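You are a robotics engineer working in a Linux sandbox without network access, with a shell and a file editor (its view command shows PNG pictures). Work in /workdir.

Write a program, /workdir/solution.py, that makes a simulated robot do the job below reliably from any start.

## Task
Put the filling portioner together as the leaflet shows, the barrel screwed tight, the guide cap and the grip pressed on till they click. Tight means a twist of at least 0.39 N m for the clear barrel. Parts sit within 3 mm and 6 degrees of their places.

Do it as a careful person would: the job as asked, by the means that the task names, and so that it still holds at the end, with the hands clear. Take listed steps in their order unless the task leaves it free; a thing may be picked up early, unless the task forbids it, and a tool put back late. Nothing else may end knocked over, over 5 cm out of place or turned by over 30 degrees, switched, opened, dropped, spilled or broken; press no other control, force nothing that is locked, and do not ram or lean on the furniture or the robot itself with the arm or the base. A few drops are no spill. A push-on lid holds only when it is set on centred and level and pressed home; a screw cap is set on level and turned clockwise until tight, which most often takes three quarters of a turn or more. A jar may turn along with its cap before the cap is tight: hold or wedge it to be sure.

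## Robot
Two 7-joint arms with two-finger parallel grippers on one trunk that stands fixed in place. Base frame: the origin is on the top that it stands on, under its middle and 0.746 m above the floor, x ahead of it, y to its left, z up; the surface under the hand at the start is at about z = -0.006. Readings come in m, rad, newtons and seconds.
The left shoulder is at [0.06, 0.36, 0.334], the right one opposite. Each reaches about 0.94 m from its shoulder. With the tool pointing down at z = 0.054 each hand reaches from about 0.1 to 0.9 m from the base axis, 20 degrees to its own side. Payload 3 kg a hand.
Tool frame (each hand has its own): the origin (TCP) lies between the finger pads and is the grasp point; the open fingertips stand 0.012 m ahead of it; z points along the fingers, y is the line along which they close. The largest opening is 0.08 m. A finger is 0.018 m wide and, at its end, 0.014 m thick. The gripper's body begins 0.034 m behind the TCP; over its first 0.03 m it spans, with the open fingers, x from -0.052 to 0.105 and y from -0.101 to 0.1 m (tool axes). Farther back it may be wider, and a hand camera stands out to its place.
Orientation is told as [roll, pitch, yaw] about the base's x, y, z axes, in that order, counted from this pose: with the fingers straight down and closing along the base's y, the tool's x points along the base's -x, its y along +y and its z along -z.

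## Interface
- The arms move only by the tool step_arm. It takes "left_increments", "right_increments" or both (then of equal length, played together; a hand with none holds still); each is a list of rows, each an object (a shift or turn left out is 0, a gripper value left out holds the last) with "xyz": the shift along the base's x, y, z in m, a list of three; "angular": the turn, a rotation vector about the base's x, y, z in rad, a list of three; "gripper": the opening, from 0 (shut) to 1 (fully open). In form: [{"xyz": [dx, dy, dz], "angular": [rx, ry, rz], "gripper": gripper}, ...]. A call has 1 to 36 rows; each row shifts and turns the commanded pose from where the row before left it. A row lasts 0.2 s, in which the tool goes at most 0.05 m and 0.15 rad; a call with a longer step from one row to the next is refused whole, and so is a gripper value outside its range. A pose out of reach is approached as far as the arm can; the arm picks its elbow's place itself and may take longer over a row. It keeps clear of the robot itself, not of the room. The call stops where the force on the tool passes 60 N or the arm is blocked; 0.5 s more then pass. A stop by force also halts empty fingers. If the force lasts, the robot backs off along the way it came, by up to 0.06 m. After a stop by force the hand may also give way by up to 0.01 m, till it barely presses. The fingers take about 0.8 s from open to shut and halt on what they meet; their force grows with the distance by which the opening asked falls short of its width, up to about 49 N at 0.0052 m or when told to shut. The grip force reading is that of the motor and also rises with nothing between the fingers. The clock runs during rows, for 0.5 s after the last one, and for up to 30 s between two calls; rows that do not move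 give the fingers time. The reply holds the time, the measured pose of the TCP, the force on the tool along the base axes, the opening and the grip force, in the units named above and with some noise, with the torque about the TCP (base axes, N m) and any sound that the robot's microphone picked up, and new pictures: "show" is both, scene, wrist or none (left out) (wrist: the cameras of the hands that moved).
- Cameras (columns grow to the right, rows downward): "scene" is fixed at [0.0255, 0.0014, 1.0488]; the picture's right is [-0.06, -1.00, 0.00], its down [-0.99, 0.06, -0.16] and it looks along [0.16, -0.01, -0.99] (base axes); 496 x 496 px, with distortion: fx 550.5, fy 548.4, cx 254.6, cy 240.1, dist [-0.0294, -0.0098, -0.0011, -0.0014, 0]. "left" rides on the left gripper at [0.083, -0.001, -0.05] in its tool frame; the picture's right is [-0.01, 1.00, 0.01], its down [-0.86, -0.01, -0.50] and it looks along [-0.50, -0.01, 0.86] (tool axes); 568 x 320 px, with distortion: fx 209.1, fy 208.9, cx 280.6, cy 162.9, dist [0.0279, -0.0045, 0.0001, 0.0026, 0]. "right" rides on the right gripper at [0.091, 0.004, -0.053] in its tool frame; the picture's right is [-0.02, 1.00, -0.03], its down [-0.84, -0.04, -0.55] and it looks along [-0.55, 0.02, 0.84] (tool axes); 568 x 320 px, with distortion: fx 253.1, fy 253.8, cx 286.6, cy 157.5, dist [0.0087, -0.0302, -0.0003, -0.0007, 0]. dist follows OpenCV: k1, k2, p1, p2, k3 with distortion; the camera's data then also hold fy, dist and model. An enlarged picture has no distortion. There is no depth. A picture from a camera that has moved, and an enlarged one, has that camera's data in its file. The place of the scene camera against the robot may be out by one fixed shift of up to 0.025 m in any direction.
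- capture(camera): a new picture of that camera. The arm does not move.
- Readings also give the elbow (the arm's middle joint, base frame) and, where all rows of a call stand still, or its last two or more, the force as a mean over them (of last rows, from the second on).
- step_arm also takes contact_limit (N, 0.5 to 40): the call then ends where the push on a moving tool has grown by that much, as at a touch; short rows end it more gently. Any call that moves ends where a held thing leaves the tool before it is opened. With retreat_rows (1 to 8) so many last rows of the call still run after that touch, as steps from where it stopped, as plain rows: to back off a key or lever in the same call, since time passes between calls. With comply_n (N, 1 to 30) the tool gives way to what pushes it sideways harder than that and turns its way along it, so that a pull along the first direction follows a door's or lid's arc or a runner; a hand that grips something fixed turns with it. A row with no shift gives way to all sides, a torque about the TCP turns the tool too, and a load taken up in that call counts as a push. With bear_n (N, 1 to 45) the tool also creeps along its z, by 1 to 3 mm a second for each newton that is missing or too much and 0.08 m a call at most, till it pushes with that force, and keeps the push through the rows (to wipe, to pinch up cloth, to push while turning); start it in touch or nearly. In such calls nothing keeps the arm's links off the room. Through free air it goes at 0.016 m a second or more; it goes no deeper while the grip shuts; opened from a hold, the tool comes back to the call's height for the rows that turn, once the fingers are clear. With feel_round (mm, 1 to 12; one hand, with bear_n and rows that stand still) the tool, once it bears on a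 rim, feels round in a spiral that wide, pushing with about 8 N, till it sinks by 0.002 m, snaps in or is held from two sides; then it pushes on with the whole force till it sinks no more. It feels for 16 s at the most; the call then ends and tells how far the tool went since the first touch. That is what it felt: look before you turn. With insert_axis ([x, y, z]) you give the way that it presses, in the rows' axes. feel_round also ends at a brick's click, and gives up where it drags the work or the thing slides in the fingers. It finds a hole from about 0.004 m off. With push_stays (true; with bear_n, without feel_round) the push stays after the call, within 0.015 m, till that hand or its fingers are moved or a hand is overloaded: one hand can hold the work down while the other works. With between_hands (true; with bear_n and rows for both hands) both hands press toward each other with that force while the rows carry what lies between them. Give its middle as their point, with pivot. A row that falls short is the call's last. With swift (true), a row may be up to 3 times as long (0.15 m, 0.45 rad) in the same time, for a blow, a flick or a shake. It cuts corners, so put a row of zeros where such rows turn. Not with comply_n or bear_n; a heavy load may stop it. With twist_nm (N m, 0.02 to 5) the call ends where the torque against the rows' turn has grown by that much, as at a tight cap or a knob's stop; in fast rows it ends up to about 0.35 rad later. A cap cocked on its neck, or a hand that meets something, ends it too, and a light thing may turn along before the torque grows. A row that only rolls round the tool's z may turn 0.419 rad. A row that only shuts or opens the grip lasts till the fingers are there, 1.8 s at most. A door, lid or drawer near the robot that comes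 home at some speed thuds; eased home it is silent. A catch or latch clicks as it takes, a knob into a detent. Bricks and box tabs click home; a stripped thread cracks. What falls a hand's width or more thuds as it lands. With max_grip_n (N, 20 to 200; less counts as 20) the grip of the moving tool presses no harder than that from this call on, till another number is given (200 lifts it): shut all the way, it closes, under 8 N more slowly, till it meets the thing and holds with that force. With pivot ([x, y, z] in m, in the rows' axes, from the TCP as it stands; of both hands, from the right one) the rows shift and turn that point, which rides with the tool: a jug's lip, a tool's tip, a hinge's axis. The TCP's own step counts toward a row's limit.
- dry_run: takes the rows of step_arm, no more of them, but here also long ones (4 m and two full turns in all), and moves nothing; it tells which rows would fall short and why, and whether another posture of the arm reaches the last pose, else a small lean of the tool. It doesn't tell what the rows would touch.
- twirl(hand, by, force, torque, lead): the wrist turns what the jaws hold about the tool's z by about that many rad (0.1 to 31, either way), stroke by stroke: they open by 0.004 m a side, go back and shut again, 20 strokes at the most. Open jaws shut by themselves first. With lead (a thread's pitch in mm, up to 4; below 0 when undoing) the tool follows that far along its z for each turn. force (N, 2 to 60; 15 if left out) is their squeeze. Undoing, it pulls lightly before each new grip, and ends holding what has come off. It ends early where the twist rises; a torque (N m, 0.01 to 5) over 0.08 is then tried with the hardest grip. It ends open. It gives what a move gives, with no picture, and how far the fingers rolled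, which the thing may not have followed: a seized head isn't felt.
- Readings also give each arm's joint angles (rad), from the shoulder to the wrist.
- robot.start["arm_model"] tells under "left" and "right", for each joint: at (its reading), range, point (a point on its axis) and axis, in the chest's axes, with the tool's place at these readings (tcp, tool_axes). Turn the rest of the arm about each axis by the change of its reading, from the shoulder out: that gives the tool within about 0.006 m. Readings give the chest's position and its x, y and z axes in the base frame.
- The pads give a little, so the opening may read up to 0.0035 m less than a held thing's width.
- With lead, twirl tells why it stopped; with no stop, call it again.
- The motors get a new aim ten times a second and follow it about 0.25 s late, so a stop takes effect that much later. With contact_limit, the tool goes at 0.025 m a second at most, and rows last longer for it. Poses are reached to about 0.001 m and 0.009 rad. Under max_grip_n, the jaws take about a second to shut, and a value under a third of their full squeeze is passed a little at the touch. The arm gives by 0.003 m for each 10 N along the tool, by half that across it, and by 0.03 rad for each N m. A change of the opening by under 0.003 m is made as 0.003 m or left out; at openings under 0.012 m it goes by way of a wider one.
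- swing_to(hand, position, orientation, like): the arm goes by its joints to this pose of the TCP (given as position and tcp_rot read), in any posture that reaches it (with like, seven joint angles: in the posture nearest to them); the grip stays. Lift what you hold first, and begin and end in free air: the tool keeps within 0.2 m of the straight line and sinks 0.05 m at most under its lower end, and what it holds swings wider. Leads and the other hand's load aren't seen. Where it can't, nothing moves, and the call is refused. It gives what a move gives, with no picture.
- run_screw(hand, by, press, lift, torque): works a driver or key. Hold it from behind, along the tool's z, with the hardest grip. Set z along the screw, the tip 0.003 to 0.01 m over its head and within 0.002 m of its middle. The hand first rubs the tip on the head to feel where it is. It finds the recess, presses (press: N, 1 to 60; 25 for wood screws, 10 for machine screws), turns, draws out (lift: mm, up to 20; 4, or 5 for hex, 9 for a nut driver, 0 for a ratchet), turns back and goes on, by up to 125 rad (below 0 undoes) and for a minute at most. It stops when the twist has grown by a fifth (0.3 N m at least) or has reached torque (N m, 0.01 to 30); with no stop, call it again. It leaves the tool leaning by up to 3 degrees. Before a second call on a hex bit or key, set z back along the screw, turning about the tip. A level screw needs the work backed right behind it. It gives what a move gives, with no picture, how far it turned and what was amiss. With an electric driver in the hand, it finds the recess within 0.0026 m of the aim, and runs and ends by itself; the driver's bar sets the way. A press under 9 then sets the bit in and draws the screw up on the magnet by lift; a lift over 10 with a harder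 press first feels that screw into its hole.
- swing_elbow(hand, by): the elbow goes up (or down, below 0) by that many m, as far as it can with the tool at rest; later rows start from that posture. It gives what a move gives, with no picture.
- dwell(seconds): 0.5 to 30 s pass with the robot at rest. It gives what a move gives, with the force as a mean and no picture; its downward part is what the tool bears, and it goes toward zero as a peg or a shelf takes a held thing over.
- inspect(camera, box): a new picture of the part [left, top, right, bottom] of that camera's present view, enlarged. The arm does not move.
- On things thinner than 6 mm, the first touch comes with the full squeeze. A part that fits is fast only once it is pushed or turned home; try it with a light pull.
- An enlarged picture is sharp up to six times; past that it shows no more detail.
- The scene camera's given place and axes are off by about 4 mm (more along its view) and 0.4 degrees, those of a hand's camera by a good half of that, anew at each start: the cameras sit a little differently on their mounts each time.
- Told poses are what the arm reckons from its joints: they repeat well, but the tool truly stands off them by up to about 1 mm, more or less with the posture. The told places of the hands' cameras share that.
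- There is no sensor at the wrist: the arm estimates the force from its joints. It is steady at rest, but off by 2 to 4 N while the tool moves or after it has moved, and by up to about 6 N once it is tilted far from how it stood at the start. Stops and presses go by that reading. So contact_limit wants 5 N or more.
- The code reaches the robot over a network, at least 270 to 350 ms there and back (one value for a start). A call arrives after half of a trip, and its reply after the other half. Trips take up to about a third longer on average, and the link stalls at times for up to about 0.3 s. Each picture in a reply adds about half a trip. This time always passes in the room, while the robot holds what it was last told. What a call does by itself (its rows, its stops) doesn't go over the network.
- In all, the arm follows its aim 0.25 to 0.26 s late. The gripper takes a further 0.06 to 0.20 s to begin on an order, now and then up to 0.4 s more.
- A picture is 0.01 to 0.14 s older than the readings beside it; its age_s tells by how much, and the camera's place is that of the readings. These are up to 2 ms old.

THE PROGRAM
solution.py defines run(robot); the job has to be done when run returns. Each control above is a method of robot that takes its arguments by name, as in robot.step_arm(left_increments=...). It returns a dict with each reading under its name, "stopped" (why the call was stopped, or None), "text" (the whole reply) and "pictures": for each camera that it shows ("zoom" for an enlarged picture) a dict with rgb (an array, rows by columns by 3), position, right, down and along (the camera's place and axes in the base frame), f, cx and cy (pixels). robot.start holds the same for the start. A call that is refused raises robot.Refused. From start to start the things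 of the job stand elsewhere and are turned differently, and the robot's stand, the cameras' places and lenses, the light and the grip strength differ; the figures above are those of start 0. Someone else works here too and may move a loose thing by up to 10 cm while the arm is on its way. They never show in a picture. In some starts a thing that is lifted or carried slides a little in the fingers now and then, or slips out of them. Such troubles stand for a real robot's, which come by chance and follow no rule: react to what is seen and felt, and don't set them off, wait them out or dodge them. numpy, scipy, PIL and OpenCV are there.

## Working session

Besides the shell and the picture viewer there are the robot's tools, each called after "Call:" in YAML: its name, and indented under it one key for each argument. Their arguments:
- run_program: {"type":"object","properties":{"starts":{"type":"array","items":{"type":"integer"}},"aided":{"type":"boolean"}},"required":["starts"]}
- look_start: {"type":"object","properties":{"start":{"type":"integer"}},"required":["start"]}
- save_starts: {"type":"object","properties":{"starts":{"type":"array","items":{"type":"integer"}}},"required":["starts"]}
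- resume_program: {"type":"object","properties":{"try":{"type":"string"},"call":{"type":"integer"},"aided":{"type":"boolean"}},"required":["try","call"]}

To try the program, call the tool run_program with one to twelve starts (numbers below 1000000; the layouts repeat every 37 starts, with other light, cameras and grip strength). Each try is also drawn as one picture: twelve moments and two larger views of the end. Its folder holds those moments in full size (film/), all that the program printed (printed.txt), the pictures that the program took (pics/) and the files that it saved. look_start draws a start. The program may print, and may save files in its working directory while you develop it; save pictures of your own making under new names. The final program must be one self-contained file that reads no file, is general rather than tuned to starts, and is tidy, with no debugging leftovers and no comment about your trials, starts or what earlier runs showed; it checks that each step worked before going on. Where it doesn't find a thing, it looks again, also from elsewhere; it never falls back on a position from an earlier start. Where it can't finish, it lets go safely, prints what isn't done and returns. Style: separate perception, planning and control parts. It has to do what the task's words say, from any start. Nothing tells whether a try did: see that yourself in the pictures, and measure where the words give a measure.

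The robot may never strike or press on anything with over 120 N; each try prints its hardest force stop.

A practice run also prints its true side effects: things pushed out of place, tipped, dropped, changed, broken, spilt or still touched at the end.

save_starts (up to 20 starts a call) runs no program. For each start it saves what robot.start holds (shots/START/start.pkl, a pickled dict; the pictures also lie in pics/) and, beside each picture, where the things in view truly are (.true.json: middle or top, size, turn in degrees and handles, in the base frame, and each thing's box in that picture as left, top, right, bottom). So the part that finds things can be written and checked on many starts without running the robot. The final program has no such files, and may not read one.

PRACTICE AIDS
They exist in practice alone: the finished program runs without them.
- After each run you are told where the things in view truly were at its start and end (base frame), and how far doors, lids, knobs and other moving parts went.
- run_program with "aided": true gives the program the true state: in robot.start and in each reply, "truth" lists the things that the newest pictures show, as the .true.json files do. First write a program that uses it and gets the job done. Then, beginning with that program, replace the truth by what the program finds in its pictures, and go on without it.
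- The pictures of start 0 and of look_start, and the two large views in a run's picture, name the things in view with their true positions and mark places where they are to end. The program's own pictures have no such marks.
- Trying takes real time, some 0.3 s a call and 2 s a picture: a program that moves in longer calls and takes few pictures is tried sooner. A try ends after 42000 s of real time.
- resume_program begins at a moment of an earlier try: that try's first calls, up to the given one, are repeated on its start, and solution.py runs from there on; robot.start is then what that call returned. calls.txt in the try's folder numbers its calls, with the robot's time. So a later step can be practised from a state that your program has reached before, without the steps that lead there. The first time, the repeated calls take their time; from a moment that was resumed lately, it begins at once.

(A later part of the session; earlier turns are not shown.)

```bash
cd /workdir && cat src/00_head.py src/10_parts.py src/20_see.py
```

```text
"""Assembles the filling portioner with two arms and their hand cameras.

Sections: geometry and part models, perception, planning, control, the job itself.
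Lengths are in metres, angles in radians, all in the robot's base frame unless said otherwise.
"""
import contextlib
import itertools
from dataclasses import dataclass, replace

import cv2
import numpy as np
from scipy import ndimage
from scipy.spatial import ConvexHull
from scipy.spatial.distance import cdist
from scipy.spatial.transform import Rotation

# ======================================================================================
# Geometry
# ======================================================================================

MM = 0.001
UP = np.array([0.0, 0.0, 1.0])
TOOL_DOWN = np.diag([-1.0, 1.0, -1.0])
HANDS = ("left", "right")


def unit(v):
    v = np.asarray(v, float)
    return v / np.maximum(np.linalg.norm(v, axis=-1, keepdims=True), 1e-12)


def turn(vector):
    """Rotation matrix (or matrices) of a rotation vector."""
    return Rotation.from_rotvec(np.array(vector, float)).as_matrix()


def heading(angle):
    return np.array([np.cos(angle), np.sin(angle), 0.0])


def angle_between(a, b):
    return float(np.arctan2(np.linalg.norm(np.cross(a, b)), np.dot(a, b)))


def across(axis):
    """Two unit vectors square to an axis and to each other."""
    u = unit(np.cross([0.0, 1.0, 0.0] if abs(axis[2]) > 0.7 else UP, axis))
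    return u, np.cross(axis, u)


def tool_axes(yaw, lean=0.0):
    """Tool pointing down, leant about its closing line (above 0: camera side up), then turned."""
    return turn(yaw * UP) @ turn([0.0, lean, 0.0]) @ TOOL_DOWN


def box_corners(opposite):
    return np.array(list(itertools.product(*np.transpose(opposite))))


def other(hand):
    return HANDS[1 - HANDS.index(hand)]


@dataclass(frozen=True)
class Pose:
    """A frame: its origin p and its axes as the columns of R."""
    p: np.ndarray
    R: np.ndarray

    def outward(self, points):
        return np.asarray(points) @ self.R.T + self.p

    def inverse(self):
        return Pose(-self.R.T @ self.p, self.R.T)

    def shifted(self, by):
        return Pose(self.p + by, self.R)

    def __matmul__(self, inner):
        return Pose(self.outward(inner.p), self.R @ inner.R)


# ======================================================================================
# Part models
# ======================================================================================

class Shape:
    """A solid of revolution at its nominal size, perhaps with some blocks beside it.

    The outline is (radius, height) in mm, anticlockwise round its section; a block is two opposite corners.
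    tilts are the angles from the vertical, in degrees, at which it can rest on a table, the usual one first.
    """

    def __init__(self, name, colour, tilts, outline, blocks=()):
        self.name, self.colour, self.tilts = name, colour, np.radians(tilts)
        self.blocks = np.reshape(blocks, (-1, 2, 3)) * MM
        self.starts = np.array(outline, float) * MM
        self.runs = np.roll(self.starts, -1, 0) - self.starts
        self.normals = unit(self.runs[:, ::-1] * [1, -1])
        self.radius, self.height = self.starts.max(0)
        self.drums = [np.array([start, start + run]) for start, run in zip(self.starts, self.runs) if run[1] > 0]
        ring = np.array([heading(a) for a in np.arange(20) * np.pi / 10])
        self.pieces = [np.concatenate([r * ring + z * UP for r, z in drum]) for drum in self.drums]
        self.pieces += [box_corners(block) for block in self.blocks]
        self.bulk = np.average([d[:, 1].mean() for d in self.drums],
                               weights=[np.ptp(d[:, 1]) * d[:, 0].mean() ** 2 for d in self.drums])

    def distance(self, points):
        """From each point to the solid with its holes filled; below zero inside."""
        radial = np.hypot(points[..., 0], points[..., 1])
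        gaps = [np.stack([radial - d[:, 0].max(), abs(points[..., 2] - d[:, 1].mean()) - np.ptp(d[:, 1]) / 2], -1)
                for d in self.drums]
        gaps += [abs(points - block.mean(0)) - np.ptp(block, 0) / 2 for block in self.blocks]
        return np.min([np.linalg.norm(np.maximum(g, 0), axis=-1) + np.minimum(g.max(-1), 0) for g in gaps], 0)

    def edges(self, eye):
        """Points on the rims and on the contour as seen from the eye, their tangents and weights."""
        distance, bearing = np.hypot(*eye[:2]), np.arctan2(eye[1], eye[0])
        points, tangents, weights = [], [], []
        for i, ((r, z), run, normal) in enumerate(zip(self.starts, self.runs, self.normals)):
            if r > 0:
                a = np.linspace(0, 2 * np.pi, int(30 + 2500 * r), endpoint=False)
                sight = np.c_[distance * np.cos(a - bearing) - r, np.full(len(a), eye[2] - z)]
                facing = (sight @ self.normals[[i - 1, i]].T > 0).sum(1)
                convex = run @ self.normals[i - 1] < 0
                a, facing = a[facing >= 2 - convex], facing[facing >= 2 - convex]
                points.append(np.c_[r * np.cos(a), r * np.sin(a), np.full(len(a), z)])
                tangents.append(np.c_[-np.sin(a), np.cos(a), np.zeros(len(a))])
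                weights.append(np.where(facing == 1, 1.0, 0.4))
            reach = normal[0] * r - normal[1] * (eye[2] - z)
            count = int(np.linalg.norm(run) / (1.5 * MM))
            if count and r + run[0] / 2 > 0 and abs(reach) < abs(normal[0]) * distance:
                radii, heights = ([r, z] + np.outer((np.arange(count) + 0.5) / count, run)).T
                for a in bearing + np.array([1, -1]) * np.arccos(reach / (normal[0] * distance)):
                    points.append(np.c_[radii * np.cos(a), radii * np.sin(a), heights])
                    tangents.append(np.tile(unit(run[0] * heading(a) + run[1] * UP), (count, 1)))
                    weights.append(np.ones(count))
        return np.concatenate(points), np.concatenate(tangents), np.concatenate(weights)

    def hides(self, points, eye):
        """Whether the solid stands between each point and the eye."""
        way = unit(eye - points)[:, None]
        start = points[:, None]
        outward, upward = self.normals.T
        level = np.sum(self.normals * self.starts, 1) - upward * start[..., 2]
        climb = upward * way[..., 2]
        a = outward ** 2 * np.sum(way[..., :2] ** 2, -1) - climb ** 2
        b = outward ** 2 * np.sum(way[..., :2] * start[..., :2], -1) + level * climb
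        c = outward ** 2 * np.sum(start[..., :2] ** 2, -1) - level ** 2
        square = np.where(abs(outward) < 1e-6, 0.0, b * b - a * c)
        hidden = np.zeros(len(points), bool)
        for sign in (1, -1):
            t = (sign * np.sqrt(np.maximum(square, 0)) - b) / (a + 1e-12)
            hit = start + t[..., None] * way
            offset = np.stack([np.hypot(hit[..., 0], hit[..., 1]), hit[..., 2]], -1) - self.starts
            share = np.sum(offset * self.runs, -1) / np.sum(self.runs ** 2, 1)
            on_face = (abs(np.sum(offset * self.normals, -1)) < 1e-6) & (share > 0) & (share < 1)
            hidden |= np.any((square >= 0) & (t > 0.2 * MM) & on_face, 1)
        return hidden


class Wire:
    """Straight edges, each given by its two ends in mm, that hide nothing."""

    height = 0.0

    def __init__(self, lines):
        share = np.linspace(0.1, 0.9, 12)[:, None]
        lines = np.array(lines) * MM
        self.points = np.concatenate([a + share * (b - a) for a, b in lines])
        self.tangents = np.repeat(unit(lines[:, 1] - lines[:, 0]), len(share), 0)

    def edges(self, eye):
        return self.points, self.tangents, np.ones(len(self.points))

    def hides(self, points, eye):
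        return np.zeros(len(points), bool)


@dataclass(frozen=True)
class Body:
    """A shape at its true size in some frame. The pose's origin is the middle of its underside."""
    shape: Shape
    pose: Pose
    scale: float

    def outward(self, points):
        return self.pose.outward(np.asarray(points) * self.scale)

    def inward(self, points):
        return (points - self.pose.p) @ self.pose.R / self.scale

    def on_axis(self, height):
        return self.outward(height * UP)

    def distance(self, points):
        return self.scale * self.shape.distance(self.inward(points))

    def moved(self, by):
        return replace(self, pose=by @ self.pose)

    @property
    def axis(self):
        return self.pose.R[:, 2]

    @property
    def middle(self):
        return self.on_axis(self.shape.height / 2)

    @property
    def top(self):
        return self.on_axis(self.shape.height)[2]

    @property
    def points(self):
        """Points all round its turned surface."""
        return self.outward(np.concatenate(self.shape.pieces[:len(self.shape.drums)]))

    @property
    def bottom(self):
        return min(self.outward(piece)[:, 2].min() for piece in self.shape.pieces)

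    @property
    def upright(self):
        return self.axis[2] > 0.98


def resting(shape, place, level, scale, tilt=0.0, yaw=0.0):
    """A body on the table, with its bulk over the given place."""
    R = turn(yaw * UP) @ turn([0.0, tilt, 0.0])
    lowest = min((piece @ R[2]).min() for piece in shape.pieces)
    return Body(shape, Pose(np.r_[place[:2] - scale * shape.bulk * R[:2, 2], level - scale * lowest], R), scale)


def finger_boxes(gap):
    """Opposite corners of the boxes that hold the two fingers, in the tool frame."""
    boxes = np.array([[[-9, 0, -6], [9, 15, 12]], [[-10.5, 8, -20], [10.5, 23, -6]], [[-11, 11, -40], [11, 27, -20]]])
    return [(box * MM + [0, gap / 2, 0]) * [1, side, 1] for box in boxes for side in (1, -1)]


FINGER = Wire([[(8.75, 9.3, -6), (8.75, 9.3, 8)], [(8.75, 14.2, -6), (8.75, 14.2, 8)],
               [(8.75, 0, -6), (8.75, 8, -6)], [(-8.75, 0, -6), (-8.75, 8, -6)],
               [(8.75, 0, -6), (-8.75, 0, -6)], [(8.75, 8, -6), (-8.75, 8, -6)],
               [(8.75, 8, -6), (10.25, 15.3, -20)], [(-8.75, 8, -6), (-10.25, 15.3, -20)],
               [(8.75, 15.4, -6), (10.25, 23.1, -20)]])
STAND = Shape("stand", "red", [0],
              [(13.6, 70), (23.8, 70), (23.8, 84), (15, 84), (13.6, 82.5)],
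              [[(-65, -60, 0), (65, 80, 12)], [(-18, 30, 12), (18, 68, 72)], [(-32, -32, 60), (32, 32, 70)]])
NOZZLE = Shape("steel nozzle", "grey", [0, 62.7, 180],
               [(5, 0), (7.3, 0), (13, 18), (13, 30), (22.8, 30), (22.8, 39), (9, 39), (7.35, 37.5), (7.35, 20)])
VALVE = Shape("red valve", "red", [0, 54.8, 90, 180],
              [(0, 0), (4.1, 0), (6.9, 5.6), (6.9, 9), (10.45, 9), (10.45, 16.5), (8.9, 18), (0, 18)])
SEAL = Shape("white seal ring", "white", [0, 90],
             [(13.1, 0), (20.2, 0), (22.2, 2), (22.2, 9.5), (11.1, 9.5), (11.1, 2)])
BARREL = Shape("clear barrel", "grey", [93.7, 0, 180],
               [(27, 0), (29.4, 0), (29.4, 34), (25.1, 34), (25.1, 100), (22, 100), (21, 98), (21, 33),
                (12.3, 33), (12.3, 30), (25.2, 30), (25.2, 2.2)])
PISTON = Shape("piston", "white", [0, 98.7],
               [(0, 0), (18.5, 0), (19.85, 1.5), (19.85, 8), (9.8, 8), (9.8, 18), (5, 18), (5, 105), (4, 107), (0, 107)])
RING = Shape("blue piston ring", "blue", [0, 90],
             [(11.65, 0), (18.75, 0), (20, 1.25), (20, 7.75), (18.75, 9), (11.65, 9), (10.4, 7.75), (10.4, 1.25)])
CAP = Shape("black guide cap", "black", [0, 90],
            [(27, 0), (28.5, 0), (28.5, 15), (27.5, 16), (5.65, 16), (5.65, 10), (7.6, 8), (25.5, 8), (25.5, 1.5)])
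SLEEVE = Shape("brass portion sleeve", "yellow", [0, 90],
               [(6.75, 0), (10.5, 0), (11, 0.5), (11, 17.5), (10.5, 18), (6.75, 18), (5.5, 16.75), (5.5, 1.25)])
GRIP = Shape("red piston grip", "red", [0, 64.8, 90, 180],
             [(6.9, 0), (11, 0), (11, 12), (19, 17), (19, 27), (12, 32), (0, 32), (0, 13), (5.3, 13), (5.3, 1.5)])
PARTS = (NOZZLE, VALVE, SEAL, BARREL, PISTON, RING, CAP, SLEEVE, GRIP)


@dataclass(frozen=True)
class Step:
    """One step of the leaflet, with lengths at the nominal size.

    seat: the part's underside over the stand's. radius: where the part is held. tip: how low the fingers reach on it.
    squeeze: the grip's limit in newtons. fall: how far over its seat it is let go; it slides, screws or clicks home.
    """
    shape: Shape
    seat: float
    radius: float
    tip: float
    squeeze: float = 200.0
    fall: float = 0.0


STEPS = (Step(NOZZLE, 54 * MM, 22.8 * MM, 31.5 * MM),
         Step(VALVE, 84 * MM, 10.45 * MM, 10.5 * MM, squeeze=20.0),
         Step(SEAL, 93 * MM, 22.2 * MM, 1.8 * MM, squeeze=20.0),
         Step(BARREL, 74 * MM, 25.1 * MM, 70 * MM, fall=8 * MM),
         Step(PISTON, 107 * MM, 5 * MM, 82 * MM),
         Step(RING, 115 * MM, 20 * MM, 3.5 * MM, squeeze=20.0, fall=56 * MM),
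         Step(CAP, 166 * MM, 28.5 * MM, 7.5 * MM, fall=1.5 * MM),
         Step(SLEEVE, 182 * MM, 11 * MM, 3 * MM),
         Step(GRIP, 202 * MM, 19 * MM, 13 * MM, fall=1.5 * MM))


# ======================================================================================
# Perception: pictures, and fitting the part models to their edges
# ======================================================================================

@dataclass(frozen=True)
class View:
    """A picture without distortion. The camera's axes are right, down, along."""
    rgb: np.ndarray
    f: float
    centre: np.ndarray
    camera: Pose
    tool: Pose = None
    gap: float = 0.0

    @staticmethod
    def of(picture):
        rgb, f, cx, cy = picture["rgb"], picture["f"], picture["cx"], picture["cy"]
        if "dist" in picture:
            lens = np.array([[f, 0, cx], [0, picture["fy"], cy], [0, 0, 1]])
            plain = np.array([[f, 0, cx], [0, f, cy], [0, 0, 1]])
            maps = cv2.initUndistortRectifyMap(lens, np.array(picture["dist"], float), None, plain,
                                               rgb.shape[1::-1], cv2.CV_32FC1)
            rgb = cv2.remap(np.maximum(rgb, 1), *maps, cv2.INTER_LINEAR)
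        axes = Rotation.from_matrix(np.c_[picture["right"], picture["down"], picture["along"]])
        return View(rgb, f, np.array([cx, cy]), Pose(np.array(picture["position"], float), axes.as_matrix()))

    def project(self, points):
        local = (points - self.camera.p) @ self.camera.R
        return self.centre + self.f * local[..., :2] / np.maximum(local[..., 2:], 1e-4)

    def shows(self, pixels, border=0):
        return np.all((pixels >= border) & (pixels <= np.array(self.rgb.shape[1::-1]) - 1 - border), -1)

    def on_level(self, pixels, height):
        """Where the rays of these pixels meet a level plane."""
        flat = (np.asarray(pixels, float) - self.centre) / self.f
        rays = np.concatenate([flat, np.ones_like(flat[..., :1])], -1) @ self.camera.R.T
        return self.camera.p + rays * (height - self.camera.p[2]) / np.minimum(rays[..., 2:], -1e-3)

    def behind_fingers(self, points):
        hidden = np.zeros(len(points), bool)
        if self.tool is None:
            return hidden
        to_tool = self.tool.inverse()
        start = to_tool.outward(points)
        way = to_tool.outward(self.camera.p) - start + 1e-9
        for corners in finger_boxes(self.gap):
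            t = (corners[:, None] - start) / way
            enter, leave = t.min(0).max(1), t.max(0).min(1)
            hidden |= (enter < leave) & (leave > 0)
        return hidden


def visible_edges(view, bodies, screens=()):
    """For each body: the edge points in sight (own frame), their normals in the picture, their weights."""
    found = []
    for body in bodies:
        points, tangents, weights = body.shape.edges(body.inward(view.camera.p))
        world = body.outward(points)
        keep = view.shows(view.project(world), 3) & ~view.behind_fingers(world)
        for screen in (*bodies, *screens):
            keep[keep] = ~screen.shape.hides(screen.inward(world[keep]), screen.inward(view.camera.p))
        points, tangents = points[keep], tangents[keep]
        way = unit(view.project(body.outward(points + 1e-4 * tangents)) - view.project(world[keep]))
        found.append((points, way[:, ::-1] * [1, -1], weights[keep]))
    return found


@dataclass(frozen=True)
class Fit:
    """Fitted values, their standard errors, and the share of the outline found in the worst picture."""
    values: np.ndarray
    errors: np.ndarray
    support: float


class EdgeFitter:
    """Adjusts some values till the edges of the modelled bodies lie on the edges in the pictures.

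    scenes(values) gives, for each picture, (view, bodies to fit, bodies that only hide them).
    spread is how far each value is expected to lie from its first guess.
    """

    CONTRAST = 3.0
    DIRECTIONS = 8

    def __init__(self, scenes, guess, spread):
        self.scenes, self.spread = scenes, np.array(spread, float)
        self.guess = self.values = np.array(guess, float)
        self.slopes = []
        for view, _, _ in scenes(self.guess):
            smooth = cv2.GaussianBlur(150 * np.log(view.rgb.astype(np.float32) + 60), (0, 0), 0.9)
            self.slopes.append([cv2.Sobel(smooth, -1, dx, 1 - dx, scale=1 / 8) for dx in (1, 0)])

    def _strength(self, power):
        return power / (power + self.CONTRAST ** 2)

    def _linearise(self):
        """Per picture: pixels of the edge points, their change with the values, normals, weights, pixels per metre."""
        def pixels(scene, edges):
            return np.concatenate([scene[0].project(b.outward(e[0])) for b, e in zip(scene[1], edges)])

        steps = 1e-3 * self.spread
        moved = [self.scenes(self.values + step) for step in np.diag(steps)]
        for k, scene in enumerate(self.scenes(self.values)):
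            edges = visible_edges(*scene)
            at = pixels(scene, edges)
            change = np.stack([pixels(m[k], edges) - at for m in moved], -1) / steps
            normals, weights = (np.concatenate([e[i] for e in edges]) for i in (1, 2))
            yield at, change, normals, weights, scene[0].f / np.linalg.norm(scene[1][-1].middle - scene[0].camera.p)

    def search(self, reach, counts):
        """Tries a grid over the first few values and keeps the point where most edges are met."""
        axes = [np.linspace(-r, r, n) for r, n in zip(reach, counts)]
        grid = np.array(list(itertools.product(*axes)))
        score, total = np.zeros(len(grid)), 1e-6
        for (gx, gy), (at, change, normals, weights, density) in zip(self.slopes, self._linearise()):
            size = 2 * int(0.6 * density * (axes[0][1] - axes[0][0])) + 3
            maps = []
            for angle in np.arange(self.DIRECTIONS) * np.pi / self.DIRECTIONS:
                c, s = np.cos(angle), np.sin(angle)
                power = np.sum((gx * c + gy * s) ** 2 - 4 * (gy * c - gx * s) ** 2, -1)
                strength = self._strength(np.maximum(power, 0) / 3).astype(np.float32)
                maps.append(np.pad(cv2.blur(cv2.dilate(strength, np.ones((size, size))), (size, size)), 1))
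            which = np.round(np.arctan2(normals[:, 1], normals[:, 0]) / np.pi * self.DIRECTIONS).astype(int)
            for i, weight in enumerate(weights):
                u, v = np.round(at[i, :, None] + change[i, :, :len(reach)] @ grid.T + 1).astype(int)
                met = maps[which[i] % self.DIRECTIONS]
                score += weight * met[v.clip(0, met.shape[0] - 1), u.clip(0, met.shape[1] - 1)]
                total += weight
        best = grid[np.argmax(score / total - 0.03 * np.sum((grid / reach) ** 2, 1))]
        self.values = self.values + np.pad(best, (0, len(self.values) - len(best)))
        return self

    def _match(self, slopes, at, normals, width):
        """How far along its normal each point has an edge, and how sure that is."""
        offsets = np.arange(-int(3 * width) - 2, int(3 * width) + 3)
        where = (at[:, None] + offsets[:, None] * normals[:, None]).astype(np.float32)
        gx, gy = (cv2.remap(g, where, None, cv2.INTER_LINEAR) for g in slopes)
        slope = np.linalg.norm(gx * normals[:, None, :1] + gy * normals[:, None, 1:], axis=-1)
        before, here, after = slope[:, :-2], slope[:, 1:-1], slope[:, 2:]
        peak = (here >= before) & (here > after)
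        offset = offsets[1:-1] + peak * (after - before) / np.maximum(2 * (2 * here - before - after), 1e-6)
        pull = peak * self._strength(here ** 2) ** 2 * np.exp(-0.5 * (offset / width) ** 2)
        total = pull.sum(1) + 1e-9
        return (pull * offset).sum(1) / total, total / (total + 0.15)

    def refine(self, widths=(1.0, 0.7, 0.5, 0.35, 0.25, 0.15, 0.1)):
        """Pulls the points to the edges near them, within a band (mm) that narrows step by step."""
        for width in widths:
            normal = np.diag(self.spread ** -2.0)
            pull = normal @ (self.guess - self.values)
            supports = []
            for slopes, (at, change, normals, weights, density) in zip(self.slopes, self._linearise()):
                if np.sum(weights == 1) < 12:
                    supports.append(0.0)
                    continue
                band = max(width * MM * density, 0.8)
                offset, sure = self._match(slopes, at, normals, band)
                J = np.einsum("nk,nkp->np", normals, change)
                weighted = J.T * weights * sure / (2.0 * band) ** 2
                normal, pull = normal + weighted @ J, pull + weighted @ offset
                supports.append(np.mean(sure[weights == 1] > 0.5))
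            self.values = self.values + np.linalg.solve(normal, pull)
        return Fit(self.values, np.sqrt(np.diag(np.linalg.inv(normal))), min(supports))
```

```bash
cd /workdir && cat src/30_survey.py src/35_measure.py src/38_world.py
```

```text
# ======================================================================================
# Perception: finding the things on the table
# ======================================================================================

CLEAR = 0.6


class Overview:
    """A wide picture of the table with its pixels sorted by colour.

    Colours are measured against the table's green and the fingers' light grey, so a colour cast drops out.
    """

    def __init__(self, view):
        self.view = view
        fingers = [view.tool.outward(box_corners(corners)) for corners in finger_boxes(view.gap)]
        self.blind = self.draw(fingers, grow=2) | ndimage.binary_dilation(view.rgb.max(-1) == 0, iterations=2)
        red, green, blue = np.log(cv2.GaussianBlur(view.rgb.astype(np.float32), (0, 0), 0.6) + 8).transpose(2, 0, 1)
        hue = np.dstack([green - red, green - blue])
        x, y, _ = view.on_level(np.dstack(np.indices(red.shape)[::-1]), 0.0).transpose(2, 0, 1)
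        below = (abs(x - 0.3) < 0.25) & (abs(y - view.camera.p[1]) < 0.3) & ~self.blind
        below &= hue[..., 0] > np.percentile(hue[below, 0], 85) - 0.1
        tint = hue - np.median(hue[below], 0)
        greenish = (abs(tint[..., 0] - 0.03) < 0.12) & (abs(tint[..., 1]) < 0.08) & ~self.blind
        cloth = cv2.medianBlur(np.uint8(np.where(greenish[..., None], view.rgb, np.median(view.rgb[below], 0))), 71)
        light = green - np.log(cloth[..., 1] + 8.0)
        self.table = greenish & (light - 3 * tint[..., 0] < 0.42)
        contrast = np.linalg.norm(view.rgb - cloth.astype(np.float32), axis=-1)
        solid = ~self.table & ~self.blind & (contrast > 0.4 * cv2.dilate(contrast, np.ones((5, 5))))
        solid |= ndimage.binary_erosion(~self.table & ~self.blind, iterations=3)
        hue = hue - self._finger_hue(hue)
        masks = {"red": hue[..., 0] < -0.42,
                 "blue": (tint[..., 1] < -0.16) & (tint[..., 0] > 0.0),
                 "yellow": (hue[..., 1] > 0.16) & (abs(hue[..., 0] + 0.17) < 0.25)}
        self.masks = {colour: self._without_holes(mask & solid) for colour, mask in masks.items()}
        plain = ~np.any(list(self.masks.values()), 0)
        masks = {"white": light > 0.3, "black": light < 0.4, "grey": True}
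        self.masks.update({colour: plain & self._without_holes(mask & solid & plain) for colour, mask in masks.items()})
        self.things = self._without_holes(solid)

    def _finger_hue(self, hue):
        flank = [(9.5 * MM, side * (self.view.gap / 2 + y * MM), z * MM)
                 for side in (1, -1) for y, z in ((12, 0), (13, -9), (14.5, -12), (16, -15))]
        pixels = self.view.project(self.view.tool.outward(flank))
        u, v = np.round(pixels[self.view.shows(pixels)]).astype(int).T
        return np.median(hue[v, u], 0)

    def _without_holes(self, mask):
        """Fills the gaps that are no larger than a part's bore."""
        _, labels, stats, _ = cv2.connectedComponentsWithStats(np.uint8(~mask), connectivity=4)
        return mask | (stats[:, cv2.CC_STAT_AREA] < (0.05 * self.view.f / self.view.camera.p[2]) ** 2)[labels]

    def draw(self, pieces, grow=0):
        """The pixels that some convex pieces cover."""
        canvas = np.zeros(self.view.rgb.shape[:2], np.uint8)
        for piece in pieces:
            hull = cv2.convexHull(np.int32(np.round(self.view.project(piece).clip(-2000, 2000))))
            cv2.fillConvexPoly(canvas, hull, 1)
        return cv2.dilate(canvas, np.ones((2 * grow + 1,) * 2)) > 0

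    def patches(self, colour):
        """The middle (in pixels) and the area of each patch of a colour. Steel and white are hard to tell apart."""
        found = [cv2.connectedComponentsWithStats(np.uint8(self.masks[name]), connectivity=4)[2:]
                 for name in (("grey", "white") if colour in ("grey", "white") else (colour,))]
        return (np.concatenate([middles[1:] for _, middles in found]),
                np.concatenate([stats[1:, cv2.CC_STAT_AREA] for stats, _ in found]))

    def likeness(self, body):
        """How well the body's silhouette covers a patch of its colour, 0 to 1; None if it is out of sight."""
        outlines = [self.view.project(body.outward(piece)) for piece in body.shape.pieces]
        pixels = np.concatenate(outlines)
        if not self.view.shows(pixels).all():
            return None
        rim = 2 + int(0.1 * np.ptp(pixels, 0).min())
        low = np.maximum(pixels.min(0).astype(int) - rim, 0)
        high = pixels.max(0).astype(int) + rim + 2
        window = np.s_[low[1]:high[1], low[0]:high[0]]
        seen = np.maximum(self.masks[body.shape.colour][window], 0.6 * self.things[window])
        fine = np.zeros(np.multiply(seen.shape, 4), np.float32)
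        for outline in outlines:
            cv2.fillConvexPoly(fine, cv2.convexHull(np.int32(4 * (outline - low + 0.5))), 1.0)
        drawn = cv2.resize(fine, seen.shape[::-1], interpolation=cv2.INTER_AREA)
        if np.sum(drawn * self.blind[window]) > 0.1 * drawn.sum():
            return None
        beside = cv2.dilate(drawn, np.ones((2 * rim + 1,) * 2)) - drawn
        return np.sum(drawn * seen) / (drawn.sum() + np.sum(beside * seen))


def likeness(body, overviews):
    """The likeness over the pictures that show the body best; a lone picture counts for less."""
    scores = sorted((s for s in (o.likeness(body) for o in overviews) if s is not None), reverse=True)
    scores = scores[:max(2, round(0.75 * len(scores)))]
    return sum(scores) / (len(scores) + 0.15)


def climb(score, values, steps, shares):
    """Improves a score by stepping one value at a time, each round with the next share of the steps."""
    values, best = np.array(values, float), score(values)
    for share in shares:
        for step in share * np.diag(steps)[np.nonzero(steps)]:
            for way in (step, -step):
                while (tried := score(values + way)) > best:
                    values, best = values + way, tried
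    return best, values


def under_robot(x, y, margin=0.0):
    """Whether places on the table lie on an arm's base plate or under the camera pole."""
    return (x < 0.155 + margin) & (abs(abs(y) - 0.36) < 0.11 + margin) | (np.hypot(np.maximum(x, 0), y) < 0.07 + margin)


def sightings(shape, tilt, overviews, level, scale):
    """The places where some picture has a patch that could be this part, resting at this tilt."""
    places = []
    for overview in overviews:
        view = overview.view
        body = resting(shape, view.camera.p, level, scale, tilt)
        area = overview.draw([body.outward(piece) for piece in shape.pieces]).sum()
        middles, areas = overview.patches(shape.colour)
        for place in view.on_level(middles[(areas > 0.35 * area) & (areas < 2.6 * area)], body.on_axis(shape.bulk)[2]):
            if not -0.2 < place[0] < 0.9 or abs(place[1]) > 1.2 or under_robot(*place[:2], -20 * MM):
                continue
            near = [group for group in places if np.linalg.norm(group[0] - place) < 0.7 * shape.radius]
            near[0].append(place) if near else places.append([place])
    return [np.median(group, 0) for group in places]


def find_things(shapes, overviews, level, scale, known=(), tilts=np.s_[:1]):
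    """The best place for each of the shapes that can be found."""
    options = []
    for shape in shapes:
        for tilt in shape.tilts[tilts]:
            def body_at(values):
                return resting(shape, values[:2], level, values[3], tilt, values[2])

            def score(values):
                return likeness(body_at(values), overviews)

            turned = bool(len(shape.blocks) or 0.1 < tilt < 3.0)
            for x, y, _ in sightings(shape, tilt, overviews, level, scale):
                first = max((np.array([x, y, yaw, scale]) for yaw in np.arange(12 if turned else 1) * np.pi / 6), key=score)
                if score(first) < 0.35:
                    continue
                steps = [4 * MM, 4 * MM, 0.12 * turned, 0.03 * (shape is STAND)]
                best, values = max((climb(score, first + [0, 0, about_face, 0], steps, (1, 0.5, 0.5, 0.25)[:2 + 2 * turned])
                                    for about_face in (0, np.pi)[:1 + turned]), key=lambda result: result[0])
                options.append((best, body_at(values)))
    return assign(options, known)


def assign(options, known):
    """From (likeness, body) pairs, one body of each shape at each place. The clearest claim goes first."""
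    def clash(a, b):
        return a.distance(b.outward(np.outer([0, 0.5, 1], b.shape.height * UP))).min() < 5 * MM

    def claim(option):
        rivals = [score for score, body in options if body.shape is option[1].shape and not clash(option[1], body)]
        return 2 * option[0] - max(rivals, default=0.45)

    chosen = []
    while options := [(score, body) for score, body in options if score > 0.45
                      and not any(taken.shape is body.shape or clash(taken, body) for taken in (*known, *chosen))]:
        chosen.append(max(options, key=claim)[1])
    return {body.shape: body for body in chosen}


class Surroundings:
    """All that is neither the robot nor a part: the walls, and a map of how high things stand on the table.

    Space is free where some picture shows the table through it. With no pictures, little is taken to be free.
    """

    CORNER = np.array([-0.25, -1.1])
    CELLS = (192, 384)
    CELL = 0.006
    LAYER = 0.01
    TALLEST = 0.32
    LEAFLET = np.array([0.192, 0.418, 0.264])

    def __init__(self, overviews=(), level=0.0, bodies=()):
        self.level = level
        self.places = self.CORNER + self.CELL * np.dstack(np.indices(self.CELLS))
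        if overviews:
            bare = self._bare_table(overviews, bodies)
            outline = np.r_[self.places[ndimage.binary_opening(bare, iterations=2)], [(-0.05, 0.5), (-0.05, -0.5)]]
        else:
            outline = box_corners([(-0.05, -0.52), (0.68, 0.52)])
        sides = ConvexHull(outline).equations
        self.walls = sides[sides[:, 0] > -0.35]
        self.on_table = np.all(self.places @ sides[:, :2].T + sides[:, 2] < -2 * self.CELL, -1)
        self.on_table &= ~under_robot(*self.places.transpose(2, 0, 1), 10 * MM)
        if overviews:
            self.heights = np.minimum(self._carve(overviews, self.on_table & ~bare), self._leaflet(bare))
        else:
            self.heights = self.TALLEST * (self.places[..., 0] > 0.3)
        self.field = self._distance_field()

    def _spread(self, view, mask, height=0.0):
        """A mask of a picture, laid on the map's cells at some height over the table."""
        cell_to_ray = np.c_[self.CELL * np.eye(3)[:, [1, 0]], np.r_[self.CORNER, self.level + height] - view.camera.p]
        lens = np.array([[view.f, 0, view.centre[0]], [0, view.f, view.centre[1]], [0, 0, 1]])
        return cv2.warpPerspective(np.uint8(mask), lens @ view.camera.R.T @ cell_to_ray, self.CELLS[::-1],
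                                   flags=cv2.INTER_NEAREST | cv2.WARP_INVERSE_MAP) > 0

    def _bare_table(self, overviews, bodies):
        """The cells that are seen to be table, or that only a known part hides."""
        seen, behind_part, behind_other = np.zeros((3, *self.CELLS), bool)
        pieces = [body.outward(piece) for body in bodies for piece in body.shape.pieces]
        for overview in overviews:
            parts = overview.draw(pieces, grow=3) & ~overview.blind
            seen |= self._spread(overview.view, overview.table)
            behind_part |= self._spread(overview.view, parts)
            behind_other |= self._spread(overview.view, ~parts & ~overview.blind)
        under_part = np.zeros(self.CELLS, np.uint8)
        for piece in pieces:
            cv2.fillConvexPoly(under_part, cv2.convexHull(np.int32((piece[:, :2] - self.CORNER)[:, ::-1] / self.CELL + 0.5)), 1)
        return seen | behind_part & ~behind_other | ndimage.binary_dilation(under_part, iterations=2)

    def _carve(self, overviews, taken):
        """Carving leaves a pointed roof on a flat top; on small things that roof is cut off."""
        heights = np.zeros(self.CELLS)
        taken = ndimage.binary_opening(ndimage.binary_closing(taken) & (self.places[..., 0] > 0.06), np.ones((3, 3)))
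        things, count = ndimage.label(taken)
        for height in np.arange(self.LAYER, self.TALLEST + 1e-6, self.LAYER):
            heights[taken] = height
            through = np.any([self._spread(overview.view, overview.table, height) for overview in overviews], 0)
            taken &= ndimage.binary_closing(~through)
        for thing in (things == k + 1 for k in range(count)):
            if np.ptp(self.places[thing], axis=0).max() < 0.22:
                heights[thing] = np.percentile(heights[thing], 35)
        return heights

    def _leaflet(self, bare):
        """A bound on the heights: the leaflet's front slopes back, which no picture from above can show."""
        best, bound = 1.5, np.full(self.CELLS, np.inf)
        near = self.CELL * (np.dstack(np.indices((61, 101))) - (30, 50))
        for yaw, scale in itertools.product(np.linspace(-0.3, 0.3, 21), np.linspace(0.91, 1.09, 7)):
            depth, width, height = scale * self.LEAFLET
            axes = turn(yaw * UP)[:2, :2]
            x, y = (near @ axes).transpose(2, 0, 1)
            outside = np.maximum(-x - depth / 2, abs(y) - width / 2)
            rim, foot = ((x < 0) & (abs(outside - middle) < 0.007) for middle in (0.007, -0.007))
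            score = 1 + cv2.filter2D(np.float32(bare), -1, rim / rim.sum() - foot / foot.sum())
            if score.max() > best:
                best = score.max()
                x, y = ((self.places - self.places.reshape(-1, 2)[score.argmax()]) @ axes).transpose(2, 0, 1)
                tent = np.clip(1 + (x + 0.008) / (depth / 2), 0, 1.08) * height
                bound = np.where((x > -depth / 2 - 0.01) & (abs(y) < width / 2 + 0.02), tent, np.inf)
        return bound

    def _distance_field(self):
        layers = np.arange(0, self.TALLEST + 0.15, self.LAYER, dtype=np.float32)
        squares = np.ones((len(layers), *self.CELLS), np.float32)
        for k, height in enumerate(layers[layers <= self.heights.max() + self.LAYER / 2]):
            free = np.uint8(self.heights <= max(height - self.LAYER / 2, 0))
            beside = np.maximum(cv2.distanceTransform(free, cv2.DIST_L2, 5).clip(0, 200) - 0.5, 0) * self.CELL
            squares[k:] = np.minimum(squares[k:], beside ** 2 + (layers[k:, None, None] - height) ** 2)
        return np.sqrt(squares)

    def to_walls(self, points):
        return -np.max(points[..., :2] @ self.walls[:, :2].T + self.walls[:, 2], -1)

    def to_clutter(self, points):
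        cells = np.concatenate([(points[..., 2:] - self.level) / self.LAYER, (points[..., :2] - self.CORNER) / self.CELL], -1)
        return ndimage.map_coordinates(self.field, np.moveaxis(cells, -1, 0), order=1, mode="nearest")

# ======================================================================================
# Perception: measuring from close up
# ======================================================================================

SEEN = 0.5


def camera_offset(views):
    """How far a hand's camera sits from its told place (tool axes), from close-ups of its own fingers."""
    tool, gap = views[0].tool, views[0].gap
    fingers = [Body(FINGER, tool @ Pose(np.array([0, side * gap / 2, 0]), np.diag([1.0, side, 1.0])), 1.0) for side in (1, -1)]

    def scenes(offset):
        return [(replace(view, tool=None, camera=view.camera.shifted(tool.R @ offset)), fingers, ()) for view in views]

    return EdgeFitter(scenes, np.zeros(3), [3 * MM] * 3).search([9 * MM] * 3, [21] * 3).refine()


def locate(bodies, views, reach, lift, growth, load=None, screens=()):
    """Fits bodies that stand together. Their height may be off by about lift, their size by the share growth.

    Returns the fitted bodies and the fit, whose values are the shift, the growth and the turn about the vertical.
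    """
    pivot = bodies[-1].middle

    def placed(values):
        R, grown = turn(values[4] * UP), 1 + values[3]
        return [Body(b.shape, Pose(pivot + values[:3] + grown * R @ (b.pose.p - pivot), R @ b.pose.R), grown * b.scale)
                for b in bodies]

    def scenes(values):
        return [(view, placed(values), screens if load is None else [*screens, load.moved(view.tool)]) for view in views]

    fitter = EdgeFitter(scenes, np.zeros(5), [reach, reach, lift, growth, 1e-6 if bodies[-1].upright else 0.1])
    fitter.search([reach, reach, 2 * lift], [25, 25, 5])
    fit = fitter.refine((1.5, 1.0, 1.0, 0.7, 0.5, 0.35, 0.25, 0.2, 0.15)[2 * bodies[-1].upright:])
    return placed(fit.values), fit


def locate_load(load, views):
    """Fits a held body, given in the tool frame; it may have slid and turned between the pads."""
    def placed(values):
        return load.moved(Pose(values[[0, 2, 1]], turn([values[4], values[3], 0.0])))

    def scenes(values):
        return [(view, [placed(values).moved(view.tool)], ()) for view in views]

    fitter = EdgeFitter(scenes, np.zeros(5), [3 * MM, 3 * MM, 0.3 * MM, 0.05, 0.005])
    fit = fitter.search([8 * MM, 8 * MM], [21, 21]).refine((1.0, 0.7, 0.5, 0.35, 0.25, 0.2, 0.15))
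    return placed(fit.values), fit


class World:
    """What is known of the table: the loose parts, the stand with what is on it, and all else.

    All parts share one scale and stand on one level; each close look improves both.
    """

    def __init__(self):
        self.level, self.level_error = -4 * MM, 5 * MM
        self.scale, self.scale_error = 1.0, 0.02
        self.surroundings = Surroundings(level=self.level)
        self.loose = {}
        self.stack = []

    @property
    def bodies(self):
        return [*self.stack, *self.loose.values()]

    @property
    def top(self):
        return max(body.top for body in self.stack)

    def seat(self, step, above=0.0):
        stand = self.stack[0]
        return Body(step.shape, Pose(stand.on_axis(step.seat + above), np.eye(3)), stand.scale)

    def move_stack(self, before, after):
        """Shifts and sizes the whole stack as one of its bodies was."""
        growth = after.scale / before.scale
        self.stack = [Body(body.shape, Pose(after.pose.p + growth * (body.pose.p - before.pose.p), body.pose.R), after.scale)
                      for body in self.stack]

    def take_in(self, overviews):
        """Finds the things anew in some wide pictures, keeping those that haven't moved. True if none is missing."""
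        stand = find_things([STAND], overviews, self.level, self.scale).get(STAND)
        if stand and not self.stack:
            self.scale = stand.scale / 1.025
            self.stack = [replace(stand, scale=self.scale)]
        elif stand and np.linalg.norm(stand.pose.p - self.stack[0].pose.p) > 8 * MM:
            self.stack = [body.moved(stand.pose @ self.stack[0].pose.inverse()) for body in self.stack]
        wanted, loose = PARTS[len(self.stack[1:]):], self.loose
        for tilts in (np.s_[:1], np.s_[:]):
            loose = {shape: body for shape, body in loose.items() if likeness(body, overviews) > CLEAR}
            missing = [shape for shape in wanted if shape not in loose]
            loose |= find_things(missing, overviews, self.level, self.scale, [*self.stack, *loose.values()], tilts)
        self.loose = loose
        self.surroundings = Surroundings(overviews, self.level, self.bodies)
        return stand is not None and len(loose) == len(wanted)

    def _on_table(self, body):
        body = replace(body, scale=self.scale)
        return replace(body, pose=body.pose.shifted((self.level - body.bottom) * UP))

    def learn(self, body):
        """Takes in the close measurement of a loose part."""
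        trust = self.level_error ** 2 / (self.level_error ** 2 + (0.8 * MM) ** 2)
        self.level = self.surroundings.level = self.level + trust * (body.bottom - self.level)
        self.scale += trust * (body.scale - self.scale)
        self.level_error = max(self.level_error * np.sqrt(1 - trust), 0.5 * MM)
        self.scale_error = max(self.scale_error * np.sqrt(1 - trust), 0.003)
        self.loose[body.shape] = body
        self.loose = {shape: self._on_table(body) for shape, body in self.loose.items()}
        self.move_stack(self.stack[0], self._on_table(self.stack[0]))
```

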